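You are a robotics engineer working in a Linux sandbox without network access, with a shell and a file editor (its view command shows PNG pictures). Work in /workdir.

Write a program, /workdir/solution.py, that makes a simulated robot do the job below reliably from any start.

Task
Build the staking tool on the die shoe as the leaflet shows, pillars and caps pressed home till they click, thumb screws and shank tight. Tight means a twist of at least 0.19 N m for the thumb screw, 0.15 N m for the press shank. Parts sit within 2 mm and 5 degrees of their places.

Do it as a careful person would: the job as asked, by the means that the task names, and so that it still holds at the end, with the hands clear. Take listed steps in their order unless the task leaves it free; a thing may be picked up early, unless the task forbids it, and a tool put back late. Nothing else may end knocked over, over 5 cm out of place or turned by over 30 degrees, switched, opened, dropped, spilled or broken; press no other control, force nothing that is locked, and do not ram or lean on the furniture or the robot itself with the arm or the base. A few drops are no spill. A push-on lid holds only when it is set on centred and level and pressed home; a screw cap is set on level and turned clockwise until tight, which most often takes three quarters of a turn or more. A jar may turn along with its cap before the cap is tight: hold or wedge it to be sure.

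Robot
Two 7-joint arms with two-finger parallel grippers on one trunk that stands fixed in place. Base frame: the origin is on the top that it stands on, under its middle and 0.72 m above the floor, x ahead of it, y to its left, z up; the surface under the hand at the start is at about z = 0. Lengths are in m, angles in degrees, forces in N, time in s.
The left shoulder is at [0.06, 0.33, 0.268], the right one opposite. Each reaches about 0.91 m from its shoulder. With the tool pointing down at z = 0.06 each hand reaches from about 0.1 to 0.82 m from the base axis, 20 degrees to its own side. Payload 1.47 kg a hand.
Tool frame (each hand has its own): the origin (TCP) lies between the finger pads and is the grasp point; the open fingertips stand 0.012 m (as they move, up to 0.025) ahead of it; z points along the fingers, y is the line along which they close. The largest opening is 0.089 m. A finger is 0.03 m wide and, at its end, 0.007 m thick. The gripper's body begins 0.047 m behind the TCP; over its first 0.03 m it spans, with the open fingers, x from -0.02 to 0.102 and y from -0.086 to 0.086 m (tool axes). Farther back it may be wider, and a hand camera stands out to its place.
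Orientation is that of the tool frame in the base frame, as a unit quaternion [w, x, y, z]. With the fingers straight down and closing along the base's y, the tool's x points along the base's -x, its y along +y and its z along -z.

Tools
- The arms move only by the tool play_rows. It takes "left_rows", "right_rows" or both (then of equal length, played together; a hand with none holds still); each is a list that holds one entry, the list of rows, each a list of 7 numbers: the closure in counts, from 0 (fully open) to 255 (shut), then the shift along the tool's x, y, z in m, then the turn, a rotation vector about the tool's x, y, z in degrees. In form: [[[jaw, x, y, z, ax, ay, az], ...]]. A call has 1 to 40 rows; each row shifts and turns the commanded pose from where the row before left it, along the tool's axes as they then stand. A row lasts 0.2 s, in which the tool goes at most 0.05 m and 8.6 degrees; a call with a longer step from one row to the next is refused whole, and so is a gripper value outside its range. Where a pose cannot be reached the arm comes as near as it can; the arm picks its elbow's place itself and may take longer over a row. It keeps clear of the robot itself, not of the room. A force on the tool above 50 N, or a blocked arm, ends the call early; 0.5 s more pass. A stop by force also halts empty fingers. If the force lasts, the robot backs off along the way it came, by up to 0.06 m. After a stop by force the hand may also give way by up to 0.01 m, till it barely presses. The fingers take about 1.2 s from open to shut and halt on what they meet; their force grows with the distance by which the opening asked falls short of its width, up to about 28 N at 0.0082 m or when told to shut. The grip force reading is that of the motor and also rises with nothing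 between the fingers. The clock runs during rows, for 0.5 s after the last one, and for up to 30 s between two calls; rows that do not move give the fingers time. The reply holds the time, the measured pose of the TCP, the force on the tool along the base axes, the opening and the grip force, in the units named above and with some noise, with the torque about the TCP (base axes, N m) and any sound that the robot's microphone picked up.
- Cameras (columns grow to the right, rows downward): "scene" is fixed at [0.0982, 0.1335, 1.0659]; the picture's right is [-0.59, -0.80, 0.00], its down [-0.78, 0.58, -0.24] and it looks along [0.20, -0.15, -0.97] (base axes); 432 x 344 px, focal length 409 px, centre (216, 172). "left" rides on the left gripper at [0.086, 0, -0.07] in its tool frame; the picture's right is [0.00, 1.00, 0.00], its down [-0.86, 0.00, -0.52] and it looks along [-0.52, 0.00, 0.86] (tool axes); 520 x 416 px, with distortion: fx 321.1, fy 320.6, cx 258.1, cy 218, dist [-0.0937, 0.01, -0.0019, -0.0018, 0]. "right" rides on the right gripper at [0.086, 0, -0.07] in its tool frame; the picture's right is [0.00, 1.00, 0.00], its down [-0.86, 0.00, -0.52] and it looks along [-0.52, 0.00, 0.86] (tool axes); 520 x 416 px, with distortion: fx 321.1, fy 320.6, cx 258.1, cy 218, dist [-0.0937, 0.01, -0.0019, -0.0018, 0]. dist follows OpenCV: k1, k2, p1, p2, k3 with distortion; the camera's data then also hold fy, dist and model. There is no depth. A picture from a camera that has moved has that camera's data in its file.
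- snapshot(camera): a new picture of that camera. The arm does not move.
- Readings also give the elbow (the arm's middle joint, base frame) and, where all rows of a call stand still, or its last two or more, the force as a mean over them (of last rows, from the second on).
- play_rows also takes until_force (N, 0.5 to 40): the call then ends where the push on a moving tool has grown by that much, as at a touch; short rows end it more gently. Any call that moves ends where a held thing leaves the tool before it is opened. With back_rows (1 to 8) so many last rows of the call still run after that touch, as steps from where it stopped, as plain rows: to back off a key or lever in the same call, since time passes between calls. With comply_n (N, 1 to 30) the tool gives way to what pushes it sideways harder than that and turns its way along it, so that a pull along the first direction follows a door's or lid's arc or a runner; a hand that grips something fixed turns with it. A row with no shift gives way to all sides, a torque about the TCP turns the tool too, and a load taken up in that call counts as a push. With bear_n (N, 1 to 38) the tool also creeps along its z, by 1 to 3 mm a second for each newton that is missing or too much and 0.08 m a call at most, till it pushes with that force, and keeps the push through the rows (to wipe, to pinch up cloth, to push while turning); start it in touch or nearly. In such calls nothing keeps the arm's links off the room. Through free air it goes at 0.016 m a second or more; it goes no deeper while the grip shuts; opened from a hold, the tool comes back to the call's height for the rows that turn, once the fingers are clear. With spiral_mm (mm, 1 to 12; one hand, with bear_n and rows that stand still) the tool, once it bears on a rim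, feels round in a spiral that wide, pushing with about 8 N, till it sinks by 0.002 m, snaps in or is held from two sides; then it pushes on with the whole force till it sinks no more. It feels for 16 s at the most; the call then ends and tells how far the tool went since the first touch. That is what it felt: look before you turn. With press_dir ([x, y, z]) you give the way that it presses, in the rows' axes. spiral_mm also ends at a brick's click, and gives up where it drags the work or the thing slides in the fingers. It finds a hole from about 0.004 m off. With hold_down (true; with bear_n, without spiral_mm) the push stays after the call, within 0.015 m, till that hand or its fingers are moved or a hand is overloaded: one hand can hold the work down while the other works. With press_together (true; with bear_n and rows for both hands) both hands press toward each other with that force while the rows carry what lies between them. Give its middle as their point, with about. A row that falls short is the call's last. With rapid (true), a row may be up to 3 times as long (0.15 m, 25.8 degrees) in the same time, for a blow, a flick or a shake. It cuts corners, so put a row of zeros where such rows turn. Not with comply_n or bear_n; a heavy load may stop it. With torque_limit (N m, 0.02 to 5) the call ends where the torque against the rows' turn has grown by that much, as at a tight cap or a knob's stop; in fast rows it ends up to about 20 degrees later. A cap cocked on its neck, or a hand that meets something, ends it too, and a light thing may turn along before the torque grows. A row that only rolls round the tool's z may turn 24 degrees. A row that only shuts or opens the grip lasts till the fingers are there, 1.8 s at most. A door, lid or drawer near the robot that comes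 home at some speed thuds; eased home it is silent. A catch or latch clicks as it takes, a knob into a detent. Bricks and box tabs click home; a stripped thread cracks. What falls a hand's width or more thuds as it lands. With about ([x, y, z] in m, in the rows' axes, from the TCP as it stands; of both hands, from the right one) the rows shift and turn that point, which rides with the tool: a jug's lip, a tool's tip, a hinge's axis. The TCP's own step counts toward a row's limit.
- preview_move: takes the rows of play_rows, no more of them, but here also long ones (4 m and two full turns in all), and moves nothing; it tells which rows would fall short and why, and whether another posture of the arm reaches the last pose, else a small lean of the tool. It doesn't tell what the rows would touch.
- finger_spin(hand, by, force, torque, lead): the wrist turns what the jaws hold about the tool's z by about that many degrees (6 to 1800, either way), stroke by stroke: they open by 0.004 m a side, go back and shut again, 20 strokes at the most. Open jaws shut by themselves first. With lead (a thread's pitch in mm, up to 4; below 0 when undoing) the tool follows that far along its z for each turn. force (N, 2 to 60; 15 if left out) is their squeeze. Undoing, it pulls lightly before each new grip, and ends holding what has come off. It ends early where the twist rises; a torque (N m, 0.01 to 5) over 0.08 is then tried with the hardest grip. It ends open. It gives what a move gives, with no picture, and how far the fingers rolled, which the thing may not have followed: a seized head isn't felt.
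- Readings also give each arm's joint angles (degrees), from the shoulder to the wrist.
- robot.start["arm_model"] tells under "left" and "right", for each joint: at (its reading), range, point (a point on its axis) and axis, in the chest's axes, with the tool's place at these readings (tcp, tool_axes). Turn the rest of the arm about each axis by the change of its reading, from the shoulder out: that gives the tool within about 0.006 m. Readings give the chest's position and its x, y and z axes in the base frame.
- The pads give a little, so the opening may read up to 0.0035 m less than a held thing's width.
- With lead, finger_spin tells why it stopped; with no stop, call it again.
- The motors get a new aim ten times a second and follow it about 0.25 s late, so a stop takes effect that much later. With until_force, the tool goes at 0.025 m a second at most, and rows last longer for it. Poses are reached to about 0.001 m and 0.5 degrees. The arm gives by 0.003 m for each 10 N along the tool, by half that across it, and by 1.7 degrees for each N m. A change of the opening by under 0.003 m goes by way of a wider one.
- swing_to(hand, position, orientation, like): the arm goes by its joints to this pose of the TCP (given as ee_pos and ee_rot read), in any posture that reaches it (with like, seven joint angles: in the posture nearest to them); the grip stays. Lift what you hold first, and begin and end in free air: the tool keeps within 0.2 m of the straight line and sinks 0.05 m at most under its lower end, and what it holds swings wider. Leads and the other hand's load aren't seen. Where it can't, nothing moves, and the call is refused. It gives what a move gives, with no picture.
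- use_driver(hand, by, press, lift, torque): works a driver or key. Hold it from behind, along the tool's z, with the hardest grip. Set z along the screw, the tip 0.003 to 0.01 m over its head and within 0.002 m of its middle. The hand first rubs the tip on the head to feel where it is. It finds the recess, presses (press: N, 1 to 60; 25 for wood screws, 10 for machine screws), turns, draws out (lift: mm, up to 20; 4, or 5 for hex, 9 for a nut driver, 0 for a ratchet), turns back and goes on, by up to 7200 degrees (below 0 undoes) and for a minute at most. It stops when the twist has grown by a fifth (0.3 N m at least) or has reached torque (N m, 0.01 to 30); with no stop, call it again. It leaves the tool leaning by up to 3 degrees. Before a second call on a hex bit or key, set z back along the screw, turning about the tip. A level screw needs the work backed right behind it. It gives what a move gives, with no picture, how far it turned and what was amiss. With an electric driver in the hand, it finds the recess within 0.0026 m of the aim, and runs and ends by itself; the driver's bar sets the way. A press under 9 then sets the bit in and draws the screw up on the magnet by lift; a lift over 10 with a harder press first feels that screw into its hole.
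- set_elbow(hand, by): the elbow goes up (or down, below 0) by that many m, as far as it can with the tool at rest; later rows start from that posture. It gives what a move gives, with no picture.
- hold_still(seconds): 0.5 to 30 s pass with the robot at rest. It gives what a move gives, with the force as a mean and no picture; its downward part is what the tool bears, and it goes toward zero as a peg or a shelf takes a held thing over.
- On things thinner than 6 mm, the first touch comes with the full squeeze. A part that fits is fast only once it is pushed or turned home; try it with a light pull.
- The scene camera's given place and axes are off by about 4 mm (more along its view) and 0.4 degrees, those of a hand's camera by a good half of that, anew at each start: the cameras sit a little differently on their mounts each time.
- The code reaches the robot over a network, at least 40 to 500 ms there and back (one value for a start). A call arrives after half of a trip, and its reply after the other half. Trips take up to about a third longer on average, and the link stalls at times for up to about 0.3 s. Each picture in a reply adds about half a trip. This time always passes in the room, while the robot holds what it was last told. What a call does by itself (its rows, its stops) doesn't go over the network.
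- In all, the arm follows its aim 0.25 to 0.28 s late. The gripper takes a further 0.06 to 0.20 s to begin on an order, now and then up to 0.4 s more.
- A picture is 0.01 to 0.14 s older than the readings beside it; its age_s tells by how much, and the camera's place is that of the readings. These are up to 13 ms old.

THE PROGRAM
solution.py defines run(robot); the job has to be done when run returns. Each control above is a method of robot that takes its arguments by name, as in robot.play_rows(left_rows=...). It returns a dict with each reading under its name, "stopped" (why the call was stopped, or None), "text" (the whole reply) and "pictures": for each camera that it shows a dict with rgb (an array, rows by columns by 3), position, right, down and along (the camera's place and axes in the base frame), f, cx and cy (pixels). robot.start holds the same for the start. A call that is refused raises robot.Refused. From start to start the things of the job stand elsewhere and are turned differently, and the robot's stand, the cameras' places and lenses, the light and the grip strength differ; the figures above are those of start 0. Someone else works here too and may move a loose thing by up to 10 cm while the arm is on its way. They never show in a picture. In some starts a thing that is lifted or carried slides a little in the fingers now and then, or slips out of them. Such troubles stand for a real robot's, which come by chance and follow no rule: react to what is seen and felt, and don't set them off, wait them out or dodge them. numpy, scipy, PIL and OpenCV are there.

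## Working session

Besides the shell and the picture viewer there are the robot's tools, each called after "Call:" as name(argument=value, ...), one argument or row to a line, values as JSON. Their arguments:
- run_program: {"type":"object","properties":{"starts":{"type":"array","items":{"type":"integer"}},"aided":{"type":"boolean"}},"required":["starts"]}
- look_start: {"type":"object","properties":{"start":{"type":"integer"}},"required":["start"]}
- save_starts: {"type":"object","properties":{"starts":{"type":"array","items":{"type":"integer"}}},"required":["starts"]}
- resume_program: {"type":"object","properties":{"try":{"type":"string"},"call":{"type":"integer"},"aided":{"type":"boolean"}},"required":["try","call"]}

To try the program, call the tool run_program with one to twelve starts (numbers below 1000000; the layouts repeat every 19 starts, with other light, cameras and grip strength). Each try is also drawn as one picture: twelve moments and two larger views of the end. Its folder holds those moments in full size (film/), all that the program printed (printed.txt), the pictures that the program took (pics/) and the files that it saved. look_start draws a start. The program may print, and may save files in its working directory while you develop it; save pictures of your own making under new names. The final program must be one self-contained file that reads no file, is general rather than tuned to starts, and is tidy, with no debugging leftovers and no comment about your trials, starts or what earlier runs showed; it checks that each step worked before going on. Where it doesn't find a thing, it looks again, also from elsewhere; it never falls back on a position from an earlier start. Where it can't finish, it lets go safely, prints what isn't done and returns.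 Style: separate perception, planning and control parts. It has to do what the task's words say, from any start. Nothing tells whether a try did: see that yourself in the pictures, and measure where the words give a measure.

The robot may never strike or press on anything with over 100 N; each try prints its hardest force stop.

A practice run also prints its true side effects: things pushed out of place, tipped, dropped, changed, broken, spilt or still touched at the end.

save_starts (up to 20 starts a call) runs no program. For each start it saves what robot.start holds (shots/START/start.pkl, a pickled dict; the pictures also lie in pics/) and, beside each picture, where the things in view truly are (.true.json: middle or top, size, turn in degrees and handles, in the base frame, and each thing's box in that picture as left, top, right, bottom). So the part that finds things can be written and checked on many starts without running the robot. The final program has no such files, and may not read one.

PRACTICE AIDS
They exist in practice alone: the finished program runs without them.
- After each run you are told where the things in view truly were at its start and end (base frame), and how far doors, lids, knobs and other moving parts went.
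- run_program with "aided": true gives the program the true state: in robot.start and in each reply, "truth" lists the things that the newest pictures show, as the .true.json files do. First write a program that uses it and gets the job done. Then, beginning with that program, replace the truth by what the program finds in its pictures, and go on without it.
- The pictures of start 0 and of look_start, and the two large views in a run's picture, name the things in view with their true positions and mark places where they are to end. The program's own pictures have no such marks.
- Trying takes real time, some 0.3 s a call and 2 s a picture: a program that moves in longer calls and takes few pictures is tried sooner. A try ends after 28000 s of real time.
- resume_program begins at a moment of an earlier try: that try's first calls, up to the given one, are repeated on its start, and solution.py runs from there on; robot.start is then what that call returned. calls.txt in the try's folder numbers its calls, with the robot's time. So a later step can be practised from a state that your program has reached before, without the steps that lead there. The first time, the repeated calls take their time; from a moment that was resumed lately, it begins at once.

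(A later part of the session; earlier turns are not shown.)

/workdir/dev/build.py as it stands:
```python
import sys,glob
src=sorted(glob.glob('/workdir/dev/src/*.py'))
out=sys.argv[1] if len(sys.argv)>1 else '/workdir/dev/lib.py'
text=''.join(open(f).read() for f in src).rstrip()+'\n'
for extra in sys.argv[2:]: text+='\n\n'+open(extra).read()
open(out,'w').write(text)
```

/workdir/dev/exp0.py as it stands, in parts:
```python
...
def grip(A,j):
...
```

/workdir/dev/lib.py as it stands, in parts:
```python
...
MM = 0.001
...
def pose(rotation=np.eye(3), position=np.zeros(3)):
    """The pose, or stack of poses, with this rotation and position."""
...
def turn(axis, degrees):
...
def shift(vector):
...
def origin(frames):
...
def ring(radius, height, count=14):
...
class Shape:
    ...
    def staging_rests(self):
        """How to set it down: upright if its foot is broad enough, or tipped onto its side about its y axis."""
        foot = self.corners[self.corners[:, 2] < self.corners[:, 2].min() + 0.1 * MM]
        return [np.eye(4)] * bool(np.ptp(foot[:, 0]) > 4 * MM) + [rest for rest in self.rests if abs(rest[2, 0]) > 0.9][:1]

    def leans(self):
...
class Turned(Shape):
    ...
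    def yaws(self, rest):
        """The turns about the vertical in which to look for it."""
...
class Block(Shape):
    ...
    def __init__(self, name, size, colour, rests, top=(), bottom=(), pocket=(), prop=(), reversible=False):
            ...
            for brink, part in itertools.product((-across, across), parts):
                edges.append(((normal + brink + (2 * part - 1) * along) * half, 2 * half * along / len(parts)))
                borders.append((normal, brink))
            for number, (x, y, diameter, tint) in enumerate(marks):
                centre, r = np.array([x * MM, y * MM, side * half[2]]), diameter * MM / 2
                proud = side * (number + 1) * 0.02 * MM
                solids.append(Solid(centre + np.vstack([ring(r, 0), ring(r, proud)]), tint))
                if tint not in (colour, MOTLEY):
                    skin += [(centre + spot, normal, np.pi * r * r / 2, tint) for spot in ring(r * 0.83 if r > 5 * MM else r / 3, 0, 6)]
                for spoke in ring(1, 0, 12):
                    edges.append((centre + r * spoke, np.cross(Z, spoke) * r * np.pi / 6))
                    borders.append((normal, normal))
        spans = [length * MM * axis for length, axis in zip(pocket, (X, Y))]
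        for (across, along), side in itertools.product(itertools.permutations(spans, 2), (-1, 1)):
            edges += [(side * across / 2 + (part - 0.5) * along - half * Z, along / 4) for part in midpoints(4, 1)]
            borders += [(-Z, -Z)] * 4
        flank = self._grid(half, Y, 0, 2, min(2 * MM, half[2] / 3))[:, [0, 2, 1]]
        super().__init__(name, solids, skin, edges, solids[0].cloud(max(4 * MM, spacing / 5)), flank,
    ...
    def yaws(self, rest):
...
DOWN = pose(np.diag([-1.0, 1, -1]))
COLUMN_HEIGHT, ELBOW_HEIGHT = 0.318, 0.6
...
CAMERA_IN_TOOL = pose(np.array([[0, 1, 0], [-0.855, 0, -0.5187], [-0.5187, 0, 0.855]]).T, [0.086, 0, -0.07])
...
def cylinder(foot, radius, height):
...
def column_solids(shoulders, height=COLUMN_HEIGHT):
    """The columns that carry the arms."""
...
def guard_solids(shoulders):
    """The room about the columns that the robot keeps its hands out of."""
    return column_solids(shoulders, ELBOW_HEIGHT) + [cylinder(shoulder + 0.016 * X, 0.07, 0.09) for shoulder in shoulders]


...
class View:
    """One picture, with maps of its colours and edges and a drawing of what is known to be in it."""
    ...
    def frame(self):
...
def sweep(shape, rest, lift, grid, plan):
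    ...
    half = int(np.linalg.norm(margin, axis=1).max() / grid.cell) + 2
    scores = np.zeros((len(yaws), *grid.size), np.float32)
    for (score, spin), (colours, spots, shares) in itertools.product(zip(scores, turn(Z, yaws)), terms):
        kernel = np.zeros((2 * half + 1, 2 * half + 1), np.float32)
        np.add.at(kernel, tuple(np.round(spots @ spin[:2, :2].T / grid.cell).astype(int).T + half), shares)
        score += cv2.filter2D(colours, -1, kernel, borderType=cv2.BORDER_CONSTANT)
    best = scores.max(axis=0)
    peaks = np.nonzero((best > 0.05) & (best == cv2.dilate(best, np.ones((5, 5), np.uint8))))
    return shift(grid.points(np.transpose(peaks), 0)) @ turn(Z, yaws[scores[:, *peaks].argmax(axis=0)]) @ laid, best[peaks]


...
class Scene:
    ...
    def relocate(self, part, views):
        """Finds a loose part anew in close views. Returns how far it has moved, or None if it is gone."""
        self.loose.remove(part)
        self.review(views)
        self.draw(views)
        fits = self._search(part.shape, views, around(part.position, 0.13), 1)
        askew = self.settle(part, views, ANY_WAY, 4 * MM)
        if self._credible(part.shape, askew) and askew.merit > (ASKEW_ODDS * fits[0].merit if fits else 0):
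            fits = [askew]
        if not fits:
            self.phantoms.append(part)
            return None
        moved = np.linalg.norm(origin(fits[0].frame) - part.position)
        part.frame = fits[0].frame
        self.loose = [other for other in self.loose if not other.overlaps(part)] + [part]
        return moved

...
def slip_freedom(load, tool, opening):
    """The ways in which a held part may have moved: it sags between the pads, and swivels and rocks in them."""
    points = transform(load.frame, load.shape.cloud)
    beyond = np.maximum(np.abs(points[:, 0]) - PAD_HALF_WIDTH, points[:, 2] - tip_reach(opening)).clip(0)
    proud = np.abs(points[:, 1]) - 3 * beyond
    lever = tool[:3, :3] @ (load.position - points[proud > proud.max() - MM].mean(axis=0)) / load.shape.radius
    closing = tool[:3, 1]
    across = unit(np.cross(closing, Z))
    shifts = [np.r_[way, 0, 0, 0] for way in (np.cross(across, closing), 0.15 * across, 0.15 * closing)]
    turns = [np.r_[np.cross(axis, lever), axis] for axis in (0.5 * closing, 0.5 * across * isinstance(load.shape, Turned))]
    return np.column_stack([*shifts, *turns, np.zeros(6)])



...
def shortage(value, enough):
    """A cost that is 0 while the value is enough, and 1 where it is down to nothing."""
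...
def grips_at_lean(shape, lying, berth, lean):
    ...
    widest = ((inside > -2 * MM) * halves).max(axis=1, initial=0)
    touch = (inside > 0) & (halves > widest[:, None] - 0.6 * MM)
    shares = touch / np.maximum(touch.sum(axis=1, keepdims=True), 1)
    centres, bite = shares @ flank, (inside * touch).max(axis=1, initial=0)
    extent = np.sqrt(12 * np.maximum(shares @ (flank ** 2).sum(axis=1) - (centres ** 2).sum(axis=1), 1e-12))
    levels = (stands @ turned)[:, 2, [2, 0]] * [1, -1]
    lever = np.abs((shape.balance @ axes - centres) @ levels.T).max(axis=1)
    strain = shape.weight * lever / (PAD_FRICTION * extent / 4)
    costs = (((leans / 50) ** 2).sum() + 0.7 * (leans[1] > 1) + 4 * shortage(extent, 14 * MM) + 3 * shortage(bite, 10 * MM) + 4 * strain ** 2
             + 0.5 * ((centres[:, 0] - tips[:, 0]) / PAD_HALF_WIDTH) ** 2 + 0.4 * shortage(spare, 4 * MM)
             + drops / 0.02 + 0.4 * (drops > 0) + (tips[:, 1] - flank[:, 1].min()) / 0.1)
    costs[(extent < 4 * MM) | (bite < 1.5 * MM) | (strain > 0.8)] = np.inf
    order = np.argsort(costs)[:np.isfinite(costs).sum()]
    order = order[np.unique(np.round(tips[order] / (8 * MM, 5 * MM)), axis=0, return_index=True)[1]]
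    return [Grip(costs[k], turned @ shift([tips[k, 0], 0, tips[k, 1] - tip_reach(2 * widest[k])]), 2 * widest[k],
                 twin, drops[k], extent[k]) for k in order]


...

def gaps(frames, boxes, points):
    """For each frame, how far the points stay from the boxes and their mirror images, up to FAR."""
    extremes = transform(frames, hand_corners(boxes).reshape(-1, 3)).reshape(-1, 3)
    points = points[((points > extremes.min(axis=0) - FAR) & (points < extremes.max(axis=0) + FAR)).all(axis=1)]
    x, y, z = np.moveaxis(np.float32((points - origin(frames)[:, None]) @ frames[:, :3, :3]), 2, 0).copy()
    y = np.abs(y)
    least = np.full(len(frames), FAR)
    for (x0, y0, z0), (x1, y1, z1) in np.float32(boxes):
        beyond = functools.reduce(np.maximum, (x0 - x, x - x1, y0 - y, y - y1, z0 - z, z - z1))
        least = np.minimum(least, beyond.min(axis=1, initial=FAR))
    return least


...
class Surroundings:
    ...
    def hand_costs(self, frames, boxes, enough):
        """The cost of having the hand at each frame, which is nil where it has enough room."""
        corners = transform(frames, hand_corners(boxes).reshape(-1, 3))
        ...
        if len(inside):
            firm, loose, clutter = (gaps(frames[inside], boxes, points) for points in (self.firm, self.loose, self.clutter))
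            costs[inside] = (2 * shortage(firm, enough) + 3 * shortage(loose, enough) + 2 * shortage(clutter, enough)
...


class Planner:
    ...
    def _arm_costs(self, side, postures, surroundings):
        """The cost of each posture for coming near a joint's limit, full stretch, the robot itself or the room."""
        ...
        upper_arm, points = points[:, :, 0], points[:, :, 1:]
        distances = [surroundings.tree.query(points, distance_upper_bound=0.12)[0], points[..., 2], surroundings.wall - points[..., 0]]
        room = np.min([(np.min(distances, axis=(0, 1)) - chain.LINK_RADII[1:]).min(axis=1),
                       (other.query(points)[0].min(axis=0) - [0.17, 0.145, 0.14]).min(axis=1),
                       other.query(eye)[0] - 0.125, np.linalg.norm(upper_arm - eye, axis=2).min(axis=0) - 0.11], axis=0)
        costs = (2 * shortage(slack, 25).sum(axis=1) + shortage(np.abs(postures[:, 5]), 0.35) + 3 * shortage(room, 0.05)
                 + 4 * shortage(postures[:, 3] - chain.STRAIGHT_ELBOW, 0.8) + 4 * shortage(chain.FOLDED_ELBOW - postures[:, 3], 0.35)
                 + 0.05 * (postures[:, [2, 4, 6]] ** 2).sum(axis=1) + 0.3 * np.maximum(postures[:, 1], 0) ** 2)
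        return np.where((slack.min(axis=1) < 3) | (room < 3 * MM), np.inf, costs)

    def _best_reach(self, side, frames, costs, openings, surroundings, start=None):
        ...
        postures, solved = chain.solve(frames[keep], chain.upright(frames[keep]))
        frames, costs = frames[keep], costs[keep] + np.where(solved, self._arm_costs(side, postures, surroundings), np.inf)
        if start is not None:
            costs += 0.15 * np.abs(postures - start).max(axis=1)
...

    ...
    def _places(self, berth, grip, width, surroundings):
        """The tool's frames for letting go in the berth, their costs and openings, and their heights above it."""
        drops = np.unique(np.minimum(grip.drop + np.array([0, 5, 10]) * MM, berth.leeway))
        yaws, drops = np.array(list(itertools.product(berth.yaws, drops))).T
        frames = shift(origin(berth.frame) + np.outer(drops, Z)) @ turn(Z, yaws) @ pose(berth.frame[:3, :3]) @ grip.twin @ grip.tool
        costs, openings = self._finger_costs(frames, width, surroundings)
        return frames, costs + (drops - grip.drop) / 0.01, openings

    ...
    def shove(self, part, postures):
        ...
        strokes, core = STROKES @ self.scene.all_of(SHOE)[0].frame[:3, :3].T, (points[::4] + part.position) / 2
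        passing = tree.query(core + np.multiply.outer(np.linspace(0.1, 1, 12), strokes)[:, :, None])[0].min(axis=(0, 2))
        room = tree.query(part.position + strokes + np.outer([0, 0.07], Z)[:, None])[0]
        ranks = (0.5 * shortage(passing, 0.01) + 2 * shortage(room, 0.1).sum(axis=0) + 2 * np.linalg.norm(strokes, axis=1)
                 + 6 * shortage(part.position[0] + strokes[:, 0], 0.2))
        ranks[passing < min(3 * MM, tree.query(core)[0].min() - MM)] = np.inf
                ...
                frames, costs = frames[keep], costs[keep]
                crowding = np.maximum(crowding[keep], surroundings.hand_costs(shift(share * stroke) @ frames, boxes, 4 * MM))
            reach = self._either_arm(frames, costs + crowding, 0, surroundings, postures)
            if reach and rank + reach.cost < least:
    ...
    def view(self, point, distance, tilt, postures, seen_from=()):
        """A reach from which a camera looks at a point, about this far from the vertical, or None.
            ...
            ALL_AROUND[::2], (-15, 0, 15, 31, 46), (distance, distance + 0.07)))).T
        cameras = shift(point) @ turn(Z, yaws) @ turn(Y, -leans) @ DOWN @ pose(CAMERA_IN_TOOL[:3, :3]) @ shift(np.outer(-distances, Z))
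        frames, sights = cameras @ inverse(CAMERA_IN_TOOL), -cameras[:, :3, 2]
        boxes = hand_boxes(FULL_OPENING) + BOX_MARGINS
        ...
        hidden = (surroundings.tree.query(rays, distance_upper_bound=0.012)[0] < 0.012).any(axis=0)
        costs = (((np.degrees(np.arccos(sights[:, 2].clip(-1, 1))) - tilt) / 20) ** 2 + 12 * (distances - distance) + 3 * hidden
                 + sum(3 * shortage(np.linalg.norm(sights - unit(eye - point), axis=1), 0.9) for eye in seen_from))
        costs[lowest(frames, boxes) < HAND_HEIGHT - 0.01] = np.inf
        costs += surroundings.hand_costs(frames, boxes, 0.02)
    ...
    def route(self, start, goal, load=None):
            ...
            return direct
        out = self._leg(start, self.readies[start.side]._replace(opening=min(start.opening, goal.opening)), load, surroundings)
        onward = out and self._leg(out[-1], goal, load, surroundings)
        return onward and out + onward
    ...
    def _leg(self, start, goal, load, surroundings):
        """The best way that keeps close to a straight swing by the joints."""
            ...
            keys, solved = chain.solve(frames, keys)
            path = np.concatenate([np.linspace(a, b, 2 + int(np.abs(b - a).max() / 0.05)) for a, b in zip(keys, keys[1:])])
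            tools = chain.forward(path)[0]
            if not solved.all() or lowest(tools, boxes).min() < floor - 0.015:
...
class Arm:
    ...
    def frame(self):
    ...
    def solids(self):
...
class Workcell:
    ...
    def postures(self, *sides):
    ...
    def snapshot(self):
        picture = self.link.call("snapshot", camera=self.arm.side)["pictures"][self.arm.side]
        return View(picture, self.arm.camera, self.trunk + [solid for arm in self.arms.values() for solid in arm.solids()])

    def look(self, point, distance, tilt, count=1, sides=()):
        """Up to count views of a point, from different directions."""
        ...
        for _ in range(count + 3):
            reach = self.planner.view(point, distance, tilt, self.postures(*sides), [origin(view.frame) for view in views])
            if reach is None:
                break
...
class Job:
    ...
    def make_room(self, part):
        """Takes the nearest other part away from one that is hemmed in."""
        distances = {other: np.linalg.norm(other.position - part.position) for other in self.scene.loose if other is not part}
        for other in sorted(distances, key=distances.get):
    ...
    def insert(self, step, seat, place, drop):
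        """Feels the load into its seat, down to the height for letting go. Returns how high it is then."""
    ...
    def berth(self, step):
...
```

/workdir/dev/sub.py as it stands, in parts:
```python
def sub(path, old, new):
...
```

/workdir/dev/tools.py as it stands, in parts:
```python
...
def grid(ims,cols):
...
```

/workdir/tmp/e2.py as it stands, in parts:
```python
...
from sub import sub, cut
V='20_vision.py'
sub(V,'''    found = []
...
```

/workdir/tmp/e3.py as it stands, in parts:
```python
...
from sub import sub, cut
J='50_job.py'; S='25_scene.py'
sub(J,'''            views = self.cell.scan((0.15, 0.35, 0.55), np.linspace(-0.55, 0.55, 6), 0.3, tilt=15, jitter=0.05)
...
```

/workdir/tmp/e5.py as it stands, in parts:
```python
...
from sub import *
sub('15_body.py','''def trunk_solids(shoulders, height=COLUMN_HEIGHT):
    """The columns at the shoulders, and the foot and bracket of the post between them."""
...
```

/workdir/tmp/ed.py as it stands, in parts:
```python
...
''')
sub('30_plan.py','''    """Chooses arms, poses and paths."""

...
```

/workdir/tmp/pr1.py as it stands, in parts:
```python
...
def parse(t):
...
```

```bash
cd /workdir; cp dev/lib.py tmp/lib_prewrap.py; cat > tmp/e4.py <<'EOF'
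import sys; sys.path.insert(0,'/workdir/dev')
from sub import sub
H='10_shapes.py';B='15_body.py';V='20_vision.py';S='25_scene.py';P='30_plan.py';J='50_job.py'
sub(H,'''        return [np.eye(4)] * bool(np.ptp(foot[:, 0]) > 4 * MM) + [rest for rest in self.rests if abs(rest[2, 0]) > 0.9][:1]
''','''        return ([np.eye(4)] * bool(np.ptp(foot[:, 0]) > 4 * MM)
                + [rest for rest in self.rests if abs(rest[2, 0]) > 0.9][:1])
''')
sub(H,'''np.pi * r * r / 2, tint) for spot in ring(''','''np.pi * r * r / 2, tint)
                             for spot in ring(''')
sub(B,'''    return column_solids(shoulders, ELBOW_HEIGHT) + [cylinder(shoulder + 0.016 * X, 0.07, 0.09) for shoulder in shoulders]
''','''    return (column_solids(shoulders, ELBOW_HEIGHT)
            + [cylinder(shoulder + 0.016 * X, 0.07, 0.09) for shoulder in shoulders])
''')
sub(V,'''    return shift(grid.points(np.transpose(peaks), 0)) @ turn(Z, yaws[scores[:, *peaks].argmax(axis=0)]) @ laid, best[peaks]
''','''    spins = turn(Z, yaws[scores[:, *peaks].argmax(axis=0)])
    return shift(grid.points(np.transpose(peaks), 0)) @ spins @ laid, best[peaks]
''')
sub(S,'''np.r_[np.cross(axis, lever), axis] for axis in (0.5''','''np.r_[np.cross(axis, lever), axis]
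             for axis in (0.5''')
sub(J,'''        return View(picture, self.arm.camera, self.trunk + [solid for arm in self.arms.values() for solid in arm.solids()])
''','''        return View(picture, self.arm.camera,
                    self.trunk + [solid for arm in self.arms.values() for solid in arm.solids()])
''')
sub(J,'''self.postures(*sides), [origin(view.frame) for view in views])''','''self.postures(*sides),
                                      [origin(view.frame) for view in views])''')
sub(J,'''- part.position) for other in self.scene.loose if other is not part}''','''- part.position)
                     for other in self.scene.loose if other is not part}''')
sub(P,''' + 4 * shortage(extent, 14 * MM) + 3 * shortage(bite, 10 * MM) + 4 * strain ** 2
''','''
             + 4 * shortage(extent, 14 * MM) + 3 * shortage(bite, 10 * MM) + 4 * strain ** 2
''')
sub(P,'''boxes, points) for points in (self.firm, self.loose, self.clutter))''','''boxes, points)
                                    for points in (self.firm, self.loose, self.clutter))''')
sub(P,'''distance_upper_bound=0.12)[0], points[..., 2], surroundings.wall''','''distance_upper_bound=0.12)[0],
                     points[..., 2], surroundings.wall''')
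sub(P,'''other.query(eye)[0] - 0.125, np.linalg''','''other.query(eye)[0] - 0.125,
                       np.linalg''')
sub(P,'''0.35) + 3 * shortage(room, 0.05)
                 + 4 * shortage(postures[:, 3] - chain.STRAIGHT_ELBOW, 0.8) + 4''','''0.35)
                 + 3 * shortage(room, 0.05)
                 + 4 * shortage(postures[:, 3] - chain.STRAIGHT_ELBOW, 0.8)
                 + 4''')
sub(P,'''        frames, costs = frames[keep], costs[keep] + np.where(solved, self._arm_costs(side, postures, surroundings), np.inf)
''','''        frames = frames[keep]
        costs = costs[keep] + np.where(solved, self._arm_costs(side, postures, surroundings), np.inf)
''')
sub(P,'''        frames = shift(origin(berth.frame) + np.outer(drops, Z)) @ turn(Z, yaws) @ pose(berth.frame[:3, :3]) @ grip.twin @ grip.tool
''','''        frames = (shift(origin(berth.frame) + np.outer(drops, Z)) @ turn(Z, yaws) @ pose(berth.frame[:3, :3])
                  @ grip.twin @ grip.tool)
''')
sub(P,'''        """The tool's frames for letting go in the berth, their costs and openings, and their heights above it."""''','''        """The tool's frames for letting go in the berth, with their costs and openings."""''')
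sub(P,'''        passing = tree.query(core + np.multiply.outer(np.linspace(0.1, 1, 12), strokes)[:, :, None])[0].min(axis=(0, 2))
''','''        swept = core + np.multiply.outer(np.linspace(0.1, 1, 12), strokes)[:, :, None]
        passing = tree.query(swept)[0].min(axis=(0, 2))
''')
sub(P,'''        ranks = (0.5 * shortage(passing, 0.01) + 2 * shortage(room, 0.1).sum(axis=0) + 2 * np.linalg.norm(strokes, axis=1)
                 + 6''','''        ranks = (0.5 * shortage(passing, 0.01) + 2 * shortage(room, 0.1).sum(axis=0)
                 + 2 * np.linalg.norm(strokes, axis=1) + 6''')
sub(P,'''np.maximum(crowding[keep], surroundings.hand_costs(shift(share''','''np.maximum(crowding[keep],
                                      surroundings.hand_costs(shift(share''')
sub(P,'''        cameras = shift(point) @ turn(Z, yaws) @ turn(Y, -leans) @ DOWN @ pose(CAMERA_IN_TOOL[:3, :3]) @ shift(np.outer(-distances, Z))
''','''        cameras = (shift(point) @ turn(Z, yaws) @ turn(Y, -leans) @ DOWN @ pose(CAMERA_IN_TOOL[:3, :3])
                   @ shift(np.outer(-distances, Z)))
''')
sub(P,'''/ 20) ** 2 + 12 * (distances - distance) + 3 * hidden
''','''/ 20) ** 2
                 + 12 * (distances - distance) + 3 * hidden
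''')
sub(P,'''        out = self._leg(start, self.readies[start.side]._replace(opening=min(start.opening, goal.opening)), load, surroundings)
''','''        ready = self.readies[start.side]._replace(opening=min(start.opening, goal.opening))
        out = self._leg(start, ready, load, surroundings)
''')
sub(P,'''int(np.abs(b - a).max() / 0.05)) for a, b in zip(keys, keys[1:])])''','''int(np.abs(b - a).max() / 0.05))
                                   for a, b in zip(keys, keys[1:])])''')
EOF
python tmp/e4.py && python dev/build.py && awk 'length>120{print FILENAME": "FNR": "$0}' dev/src/*; python - <<'EOF'
import ast,difflib
a,b=(ast.unparse(ast.parse(open(f).read())).split('\n') for f in ('/workdir/tmp/lib_prewrap.py','/workdir/dev/lib.py'))
for l in difflib.unified_diff(a,b,n=0,lineterm=''):
    if l[0] in '+-': print(l[:170])
EOF
python dev/build.py solution.py dev/hook.py; python -c "import ast;ast.parse(open('solution.py').read())"; python -c "print([s%19 for s in (207,226,173,192,190,201)])"
```

```text
--- 
+++ 
-    return (shift(grid.points(np.transpose(peaks), 0)) @ turn(Z, yaws[scores[:, *peaks].argmax(axis=0)]) @ laid, best[peaks])
+    spins = turn(Z, yaws[scores[:, *peaks].argmax(axis=0)])
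+    return (shift(grid.points(np.transpose(peaks), 0)) @ spins @ laid, best[peaks])
-        frames, costs = (frames[keep], costs[keep] + np.where(solved, self._arm_costs(side, postures, surroundings), np.inf))
+        frames = frames[keep]
+        costs = costs[keep] + np.where(solved, self._arm_costs(side, postures, surroundings), np.inf)
-        """The tool's frames for letting go in the berth, their costs and openings, and their heights above it."""
+        """The tool's frames for letting go in the berth, with their costs and openings."""
-        passing = tree.query(core + np.multiply.outer(np.linspace(0.1, 1, 12), strokes)[:, :, None])[0].min(axis=(0, 2))
+        swept = core + np.multiply.outer(np.linspace(0.1, 1, 12), strokes)[:, :, None]
+        passing = tree.query(swept)[0].min(axis=(0, 2))
-        out = self._leg(start, self.readies[start.side]._replace(opening=min(start.opening, goal.opening)), load, surroundings)
+        ready = self.readies[start.side]._replace(opening=min(start.opening, goal.opening))
+        out = self._leg(start, ready, load, surroundings)
[17, 17, 2, 2, 0, 11]
```

Call:
run_program(
  starts=[188,207,192,194,197,198,201,203],
  aided=true,
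)

```text
start 188: the program ran to its end; ended at 2742 s after 1249 calls; force stops 0; side effects: none; picture: runs/041_start188/film.png
truly, at the start (base frame, m): anvil block middle [0.273, -0.113, 0.008], turned 104.0 degrees; punch plate middle [0.416, 0.038, 0.006], turned -105.0 degrees; backing plate middle [0.218, -0.269, 0.008], turned 142.0 degrees; dowel pin middle [0.444, 0.284, 0.015], turned -40.0 degrees; stop post middle [0.327, 0.102, 0.029], turned -116.0 degrees; die spring middle [0.391, 0.164, 0.024], turned 67.0 degrees; staking punch middle [0.184, 0.284, 0.004], turned -13.0 degrees; stop post middle [0.318, 0.442, 0.034], turned -138.0 degrees; die spring middle [0.131, -0.187, 0.024], turned -108.0 degrees; staking punch middle [0.362, 0.214, 0.004], turned 68.0 degrees; guide pillar middle [0.373, 0.485, 0.05], turned -90.0 degrees; thumb screw middle [0.501, 0.461, 0.02], turned 73.0 degrees; pillar cap middle [0.437, -0.179, 0.008], turned 164.0 degrees; guide pillar middle [0.373, 0.435, 0.05], turned -90.0 degrees; thumb screw middle [0.158, 0.073, 0.02], turned -108.0 degrees; pillar cap middle [0.082, 0.007, 0.008], turned -27.0 degrees
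truly, at the end (base frame, m): anvil block middle [0.267, 0.15, 0.028], turned 90.0 degrees; punch plate middle [0.268, 0.15, 0.074], turned -90.0 degrees; backing plate middle [0.268, 0.15, 0.088], turned 90.0 degrees; stop post middle [0.268, 0.197, 0.033], turned -150.0 degrees; die spring middle [0.269, 0.078, 0.044], turned 101.0 degrees; stop post middle [0.268, 0.103, 0.033], turned 63.0 degrees; die spring middle [0.268, 0.222, 0.044], turned -168.0 degrees; staking punch middle [0.268, 0.157, 0.066], turned -14.0 degrees; guide pillar middle [0.268, 0.222, 0.05], turned -173.0 degrees; thumb screw middle [0.268, 0.183, 0.094], turned -7.0 degrees; pillar cap middle [0.268, 0.222, 0.094], turned -104.0 degrees; guide pillar middle [0.268, 0.078, 0.05], turned -164.0 degrees; thumb screw middle [0.268, 0.117, 0.094], turned -150.0 degrees; pillar cap middle [0.268, 0.078, 0.094], turned -99.0 degrees; press shank middle [0.268, 0.15, 0.117], turned -76.0 degrees
left 0 troubles 2

start 207: the program ran to its end; ended at 2408 s after 1102 calls; force stops 0; side effects: none; picture: runs/041_start207/film.png
truly, at the start (base frame, m): anvil block middle [0.273, -0.113, 0.008], turned 104.0 degrees; punch plate middle [0.416, 0.038, 0.006], turned -105.0 degrees; backing plate middle [0.218, -0.269, 0.008], turned 142.0 degrees; dowel pin middle [0.444, 0.284, 0.015], turned -40.0 degrees; stop post middle [0.327, 0.102, 0.029], turned -116.0 degrees; die spring middle [0.391, 0.164, 0.024], turned 67.0 degrees; stop post middle [0.318, 0.442, 0.034], turned -138.0 degrees; die spring middle [0.131, -0.187, 0.024], turned -108.0 degrees; staking punch middle [0.362, 0.214, 0.004], turned 68.0 degrees; guide pillar middle [0.373, 0.485, 0.05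], turned -90.0 degrees; thumb screw middle [0.501, 0.461, 0.02], turned 73.0 degrees; pillar cap middle [0.437, -0.179, 0.008], turned 164.0 degrees; guide pillar middle [0.373, 0.435, 0.05], turned -90.0 degrees; thumb screw middle [0.158, 0.072, 0.02], turned -108.0 degrees; pillar cap middle [0.082, 0.007, 0.008], turned -27.0 degrees; press shank middle [0.318, 0.03, 0.028], turned -90.0 degrees
truly, at the end (base frame, m): anvil block middle [0.268, 0.151, 0.028], turned 90.0 degrees; punch plate middle [0.268, 0.15, 0.074], turned -90.0 degrees; backing plate middle [0.268, 0.15, 0.088], turned 90.0 degrees; stop post middle [0.268, 0.197, 0.033], turned -146.0 degrees; die spring middle [0.268, 0.078, 0.044], turned 105.0 degrees; staking punch middle [0.268, 0.157, 0.066], turned 110.0 degrees; stop post middle [0.268, 0.103, 0.033], turned 70.0 degrees; die spring middle [0.268, 0.222, 0.044], turned -178.0 degrees; guide pillar middle [0.268, 0.222, 0.05], turned 177.0 degrees; thumb screw middle [0.268, 0.183, 0.094], turned -5.0 degrees; pillar cap middle [0.268, 0.222, 0.094], turned -104.0 degrees; guide pillar middle [0.268, 0.078, 0.05], turned -167.0 degrees; thumb screw middle [0.268, 0.117, 0.094], turned -153.0 degrees; pillar cap middle [0.268, 0.078, 0.094], turned -111.0 degrees; press shank middle [0.268, 0.15, 0.117], turned -86.0 degrees
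left 0 troubles 1

start 192: the program ran to its end; ended at 2689 s after 1365 calls; force stops 0; side effects: none; picture: runs/041_start192/film.png
truly, at the start (base frame, m): anvil block middle [0.219, -0.008, 0.008], turned -165.0 degrees; punch plate middle [0.545, -0.24, 0.006], turned 19.0 degrees; backing plate middle [0.353, -0.177, 0.008], turned -5.0 degrees; dowel pin middle [0.45, 0.159, 0.015], turned 139.0 degrees; stop post middle [0.429, 0.066, 0.029], turned 156.0 degrees; die spring middle [0.251, -0.336, 0.024], turned 142.0 degrees; dowel pin middle [0.127, 0.149, 0.015], turned -79.0 degrees; stop post middle [0.478, -0.035, 0.029], turned 114.0 degrees; die spring middle [0.396, -0.406, 0.024], turned -103.0 degrees; staking punch middle [0.376, 0.082, 0.004], turned 161.0 degrees; guide pillar middle [0.423, 0.385, 0.05], turned -90.0 degrees; thumb screw middle [0.478, 0.1, 0.02], turned 149.0 degrees; pillar cap middle [0.204, -0.077, 0.008], turned -102.0 degrees; guide pillar middle [0.423, 0.335, 0.05], turned -90.0 degrees; thumb screw middle [0.207, 0.135, 0.02], turned -112.0 degrees; pillar cap middle [0.351, -0.075, 0.008], turned -90.0 degrees
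truly, at the end (base frame, m): anvil block middle [0.317, 0.05, 0.028], turned -90.0 degrees; punch plate middle [0.318, 0.05, 0.074], turned 90.0 degrees; backing plate middle [0.318, 0.05, 0.088], turned -90.0 degrees; die spring middle [0.318, -0.022, 0.044], turned -167.0 degrees; thumb screw middle [0.318, 0.083, 0.094], turned -67.0 degrees; pillar cap middle [0.318, 0.122, 0.094], turned -120.0 degrees; thumb screw middle [0.318, 0.017, 0.094], turned -161.0 degrees; pillar cap middle [0.318, -0.022, 0.094], turned -124.0 degrees; press shank middle [0.318, 0.05, 0.117], turned 178.0 degrees
left 0 troubles 6

start 194: the program ran to its end; ended at 2394 s after 1129 calls; force stops 0; side effects: none; picture: runs/041_start194/film.png
truly, at the start (base frame, m): anvil block middle [0.121, 0.077, 0.008], turned -23.0 degrees; punch plate middle [0.365, -0.086, 0.006], turned -169.0 degrees; backing plate middle [0.197, -0.308, 0.008], turned -178.0 degrees; stop post middle [0.405, 0.275, 0.029], turned 150.0 degrees; die spring middle [0.232, -0.064, 0.024], turned -82.0 degrees; staking punch middle [0.442, 0.294, 0.004], turned 83.0 degrees; stop post middle [0.419, 0.187, 0.029], turned -132.0 degrees; die spring middle [0.43, 0.111, 0.024], turned -9.0 degrees; staking punch middle [0.358, 0.19, 0.004], turned 80.0 degrees; guide pillar middle [0.373, 0.435, 0.05], turned -90.0 degrees; thumb screw middle [0.208, 0.308, 0.02], turned 123.0 degrees; pillar cap middle [0.288, -0.314, 0.008], turned -125.0 degrees; guide pillar middle [0.373, 0.385, 0.05], turned -90.0 degrees; thumb screw middle [0.136, 0.191, 0.02], turned -83.0 degrees; pillar cap middle [0.246, -0.162, 0.008], turned 20.0 degrees; press shank middle [0.352, 0.151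, 0.012], turned -84.0 degrees
truly, at the end (base frame, m): anvil block middle [0.268, 0.101, 0.028], turned -90.0 degrees; punch plate middle [0.268, 0.1, 0.074], turned -90.0 degrees; backing plate middle [0.268, 0.099, 0.088], turned 90.0 degrees; stop post middle [0.268, 0.147, 0.033], turned 150.0 degrees; die spring middle [0.269, 0.028, 0.044], turned -95.0 degrees; staking punch middle [0.268, 0.092, 0.066], turned 137.0 degrees; stop post middle [0.268, 0.053, 0.033], turned -132.0 degrees; die spring middle [0.268, 0.173, 0.044], turned 37.0 degrees; staking punch middle [0.268, 0.107, 0.066], turned 59.0 degrees; guide pillar middle [0.268, 0.172, 0.05], turned -132.0 degrees; thumb screw middle [0.268, 0.133, 0.094], turned 110.0 degrees; pillar cap middle [0.268, 0.172, 0.094], turned -102.0 degrees; guide pillar middle [0.268, 0.028, 0.05], turned -122.0 degrees; thumb screw middle [0.268, 0.067, 0.094], turned -119.0 degrees; pillar cap middle [0.268, 0.028, 0.094], turned -7.0 degrees; press shank middle [0.268, 0.099, 0.117], turned -84.0 degrees
left 0 troubles 3

start 197: the program ran to its end; ended at 2180 s after 931 calls; force stops 0; side effects: none; picture: runs/041_start197/film.png
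truly, at the start (base frame, m): anvil block middle [0.214, -0.01, 0.008], turned 112.0 degrees; punch plate middle [0.339, -0.354, 0.006], turned 60.0 degrees; backing plate middle [0.387, -0.158, 0.008], turned 29.0 degrees; dowel pin middle [0.461, 0.441, 0.015], turned -166.0 degrees; stop post middle [0.46, 0.049, 0.029], turned 18.0 degrees; die spring middle [0.474, -0.15, 0.024], turned -19.0 degrees; staking punch middle [0.552, 0.358, 0.004], turned -144.0 degrees; dowel pin middle [0.501, 0.086, 0.015], turned -62.0 degrees; stop post middle [0.237, 0.108, 0.029], turned 138.0 degrees; die spring middle [0.296, -0.151, 0.024], turned 53.0 degrees; staking punch middle [0.507, 0.299, 0.004], turned 112.0 degrees; guide pillar middle [0.423, 0.385, 0.05], turned -90.0 degrees; thumb screw middle [0.508, 0.439, 0.02], turned -137.0 degrees; pillar cap middle [0.581, -0.199, 0.008], turned 174.0 degrees; guide pillar middle [0.423, 0.335, 0.05], turned -90.0 degrees; thumb screw middle [0.243, 0.28, 0.02], turned 89.0 degrees
truly, at the end (base frame, m): anvil block middle [0.318, 0.049, 0.028], turned 90.0 degrees; punch plate middle [0.318, 0.05, 0.074], turned -90.0 degrees; backing plate middle [0.318, 0.05, 0.088], turned 90.0 degrees; thumb screw middle [0.318, 0.083, 0.094], turned 130.0 degrees; guide pillar middle [0.318, -0.022, 0.05], turned -157.0 degrees; thumb screw middle [0.318, 0.017, 0.094], turned 48.0 degrees; pillar cap middle [0.318, -0.022, 0.094], turned 0.0 degrees; press shank middle [0.318, 0.05, 0.117], turned -123.0 degrees
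left 0 troubles 0

start 198: the program ran to its end; ended at 2324 s after 979 calls; force stops 0; side effects: none; picture: runs/041_start198/film.png
truly, at the start (base frame, m): anvil block middle [0.172, -0.264, 0.008], turned -46.0 degrees; punch plate middle [0.382, -0.219, 0.006], turned 69.0 degrees; backing plate middle [0.136, -0.433, 0.008], turned -97.0 degrees; dowel pin middle [0.523, 0.133, 0.015], turned -123.0 degrees; die spring middle [0.274, -0.386, 0.024], turned 161.0 degrees; staking punch middle [0.426, -0.075, 0.004], turned 159.0 degrees; dowel pin middle [0.433, 0.149, 0.015], turned -166.0 degrees; die spring middle [0.37, -0.461, 0.024], turned 173.0 degrees; staking punch middle [0.346, -0.078, 0.004], turned 53.0 degrees; guide pillar middle [0.373, 0.235, 0.05], turned -90.0 degrees; thumb screw middle [0.333, 0.271, 0.02], turned 86.0 degrees; pillar cap middle [0.183, -0.189, 0.008], turned -174.0 degrees; guide pillar middle [0.373, 0.185, 0.05], turned -90.0 degrees; thumb screw middle [0.156, -0.027, 0.02], turned -157.0 degrees; pillar cap middle [0.227, -0.376, 0.008], turned -106.0 degrees; press shank middle [0.438, -0.207, 0.028], turned -167.0 degrees
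truly, at the end (base frame, m): punch plate middle [0.268, -0.1, 0.074], turned 90.0 degrees; backing plate middle [0.268, -0.1, 0.088], turned 90.0 degrees; thumb screw middle [0.268, -0.067, 0.094], turned 41.0 degrees; pillar cap middle [0.268, -0.172, 0.094], turned -90.0 degrees; thumb screw middle [0.268, -0.133, 0.094], turned -180.0 degrees; pillar cap middle [0.268, -0.028, 0.094], turned -82.0 degrees; press shank middle [0.268, -0.1, 0.117], turned -175.0 degrees; narrow yellow plug middle [0.239, -0.815, 0.004], turned 0.0 degrees
left 0 troubles 1

start 201: the program ran to its end; ended at 2060 s after 1005 calls; force stops 0; side effects: none; picture: runs/041_start201/film.png
truly, at the start (base frame, m): anvil block middle [0.48, -0.222, 0.008], turned 168.0 degrees; punch plate middle [0.391, -0.088, 0.006], turned -84.0 degrees; backing plate middle [0.164, -0.072, 0.008], turned -91.0 degrees; dowel pin middle [0.344, 0.186, 0.015], turned -98.0 degrees; stop post middle [0.355, 0.042, 0.029], turned -34.0 degrees; die spring middle [0.233, -0.238, 0.024], turned -99.0 degrees; staking punch middle [0.187, 0.532, 0.004], turned -78.0 degrees; dowel pin middle [0.467, 0.348, 0.015], turned 158.0 degrees; stop post middle [0.34, 0.14, 0.029], turned 140.0 degrees; die spring middle [0.303, -0.35, 0.024], turned 65.0 degrees; staking punch middle [0.543, 0.288, 0.004], turned 94.0 degrees; guide pillar middle [0.373, 0.435, 0.05], turned -90.0 degrees; thumb screw middle [0.173, 0.182, 0.02], turned -157.0 degrees; pillar cap middle [0.429, 0.052, 0.008], turned 52.0 degrees; guide pillar middle [0.373, 0.385, 0.05], turned -90.0 degrees; thumb screw middle [0.165, 0.031, 0.02], turned -98.0 degrees
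truly, at the end (base frame, m): anvil block middle [0.268, 0.1, 0.028], turned -90.0 degrees; punch plate middle [0.268, 0.1, 0.074], turned -90.0 degrees; backing plate middle [0.268, 0.1, 0.088], turned -90.0 degrees; thumb screw middle [0.268, 0.067, 0.094], turned 180.0 degrees; pillar cap middle [0.268, 0.028, 0.094], turned 108.0 degrees; thumb screw middle [0.268, 0.133, 0.094], turned -117.0 degrees; pillar cap middle [0.268, 0.172, 0.094], turned -119.0 degrees; press shank middle [0.268, 0.1, 0.117], turned -176.0 degrees
left 0 troubles 3

start 203: the program ran to its end; ended at 1961 s after 1004 calls; force stops 0; side effects: none; picture: runs/041_start203/film.png
truly, at the start (base frame, m): anvil block middle [0.214, -0.19, 0.008], turned 115.0 degrees; punch plate middle [0.467, -0.214, 0.006], turned -86.0 degrees; backing plate middle [0.445, -0.003, 0.008], turned 38.0 degrees; stop post middle [0.258, 0.194, 0.029], turned -35.0 degrees; die spring middle [0.4, -0.152, 0.024], turned 170.0 degrees; staking punch middle [0.445, 0.142, 0.004], turned 137.0 degrees; stop post middle [0.497, 0.075, 0.029], turned -13.0 degrees; die spring middle [0.379, -0.362, 0.024], turned 51.0 degrees; staking punch middle [0.516, 0.328, 0.004], turned 144.0 degrees; guide pillar middle [0.423, 0.385, 0.05], turned -90.0 degrees; thumb screw middle [0.243, 0.016, 0.02], turned 145.0 degrees; pillar cap middle [0.276, -0.186, 0.008], turned -80.0 degrees; guide pillar middle [0.423, 0.335, 0.05], turned -90.0 degrees; thumb screw middle [0.354, 0.418, 0.02], turned 111.0 degrees; pillar cap middle [0.553, -0.244, 0.008], turned 28.0 degrees; press shank middle [0.456, -0.053, 0.028], turned 131.0 degrees
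truly, at the end (base frame, m): anvil block middle [0.318, 0.049, 0.028], turned 90.0 degrees; punch plate middle [0.318, 0.05, 0.074], turned -90.0 degrees; backing plate middle [0.318, 0.05, 0.088], turned 89.0 degrees; die spring middle [0.317, -0.022, 0.044], turned -128.0 degrees; die spring middle [0.318, 0.122, 0.044], turned 7.0 degrees; thumb screw middle [0.318, 0.017, 0.094], turned 121.0 degrees; pillar cap middle [0.318, -0.022, 0.094], turned -104.0 degrees; thumb screw middle [0.318, 0.083, 0.094], turned 60.0 degrees; pillar cap middle [0.318, 0.122, 0.095], turned 109.0 degrees; press shank middle [0.318, 0.05, 0.117], turned 144.0 degrees
left 0 troubles 1
```

```bash
cd /workdir; for s in 188 207 192 194 197 198 201 203; do echo == $s; grep -E "Trouble|Stopped|rss|No view|stays" runs/041_start$s/out.txt | sed 's/; the commanded.*//' | cut -c1-130; done; echo; grep -h "spin" runs/041_start19[24]/out.txt | cut -c1-170 | head -24
```

```text
== 188
Trouble with the stop post: it came free only with a long pull, and needs a new grip
Trouble with the staking punch: the fingers didn't close on it as expected
[1249 2742s c169] end; rss MB 733
== 207
Trouble with the stop post: it came free only with a long pull, and needs a new grip
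[1102 2408s c145] end; rss MB 672
== 192
Trouble with the staking punch: the hand met something on its way down
Trouble with the die spring: stopped (left hand): the held thing left the tool
Trouble with the staking punch: stopped (left hand): the held thing left the tool
Trouble with the staking punch: it doesn't go in
Trouble with the thumb screw: it doesn't go in
Trouble with the thumb screw: it is no longer between the fingers
[1365 2689s c117] end; rss MB 501
== 194
Trouble with the press shank: stopped (left hand): the held thing left the tool
Trouble with the press shank: stopped in row 6 (right hand): the held thing left the tool
Trouble with the pillar cap: it doesn't go in
[1128 2394s c139] end; rss MB 521
== 197
[931 2180s c94] end; rss MB 480
== 198
Trouble with the staking punch: it came free only with a long pull, and needs a new grip
[979 2324s c132] end; rss MB 704
== 201
Trouble with the guide pillar: stopped in row 1 (left hand): the held thing left the tool
Trouble with the staking punch: the hand met something on its way down
Trouble with the staking punch: the fingers didn't close on it as expected
[1005 2059s c136] end; rss MB 512
== 203
Trouble with the punch plate: stopped (right hand): the held thing left the tool
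[1004 1960s c101] end; rss MB 510

[1175 2110s c107]       spin 1800 None 1060.0 z 128.1 w 0.0366
[1176 2158s c107]       spin 1800 the twist at the wrist rose to the torque asked for 429.0 z 125.8 w 0.0355
[1189 2238s c107]       spin 1800 None 1060.0 z 127.7 w 0.0358
[1190 2285s c107]       spin 1800 the twist at the wrist rose to the torque asked for 414.0 z 125.9 w 0.0358
[1233 2370s c109]       spin 240 None 240.0 z 161.3 w 0.0367
[1242 2444s c109]       spin 1800 None 1020.0 z 161.9 w 0.0376
[1243 2479s c109]       spin 1800 the twist at the wrist rose to the torque asked for 173.0 z 161.1 w 0.0371
[778 1530s c115]       spin 1800 None 1020.0 z 128.1 w 0.0358
[779 1578s c115]       spin 1800 the twist at the wrist rose to the torque asked for 467.0 z 125.9 w 0.0358
[792 1658s c115]       spin 1800 None 1030.0 z 128.3 w 0.0357
[793 1704s c115]       spin 1800 the twist at the wrist rose to the torque asked for 439.0 z 126.2 w 0.0357
[899 1912s c128]       spin 240 None 240.0 z 159.0 w 0.0374
[915 2000s c128]       spin 1800 None 1020.0 z 159.4 w 0.0373
[916 2035s c128]       spin 1800 the twist at the wrist rose to the torque asked for 183.0 z 158.3 w 0.0365
```

```bash
cd /workdir; cp -r dev/src tmp/src_final_candidate1; python dev/build.py solution.py; cmp solution.py dev/lib.py; wc -l solution.py; grep -nE "open\(|pickle|truth|import os|imwrite|imread|json" solution.py; tail -4 solution.py; md5sum solution.py; cp solution.py tmp/solution_c1.py
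```

```text
2322 solution.py


def run(robot):
    Job(robot).run()
e72b21a6b61ae263d00f57a08cbf2c5c  solution.py
```

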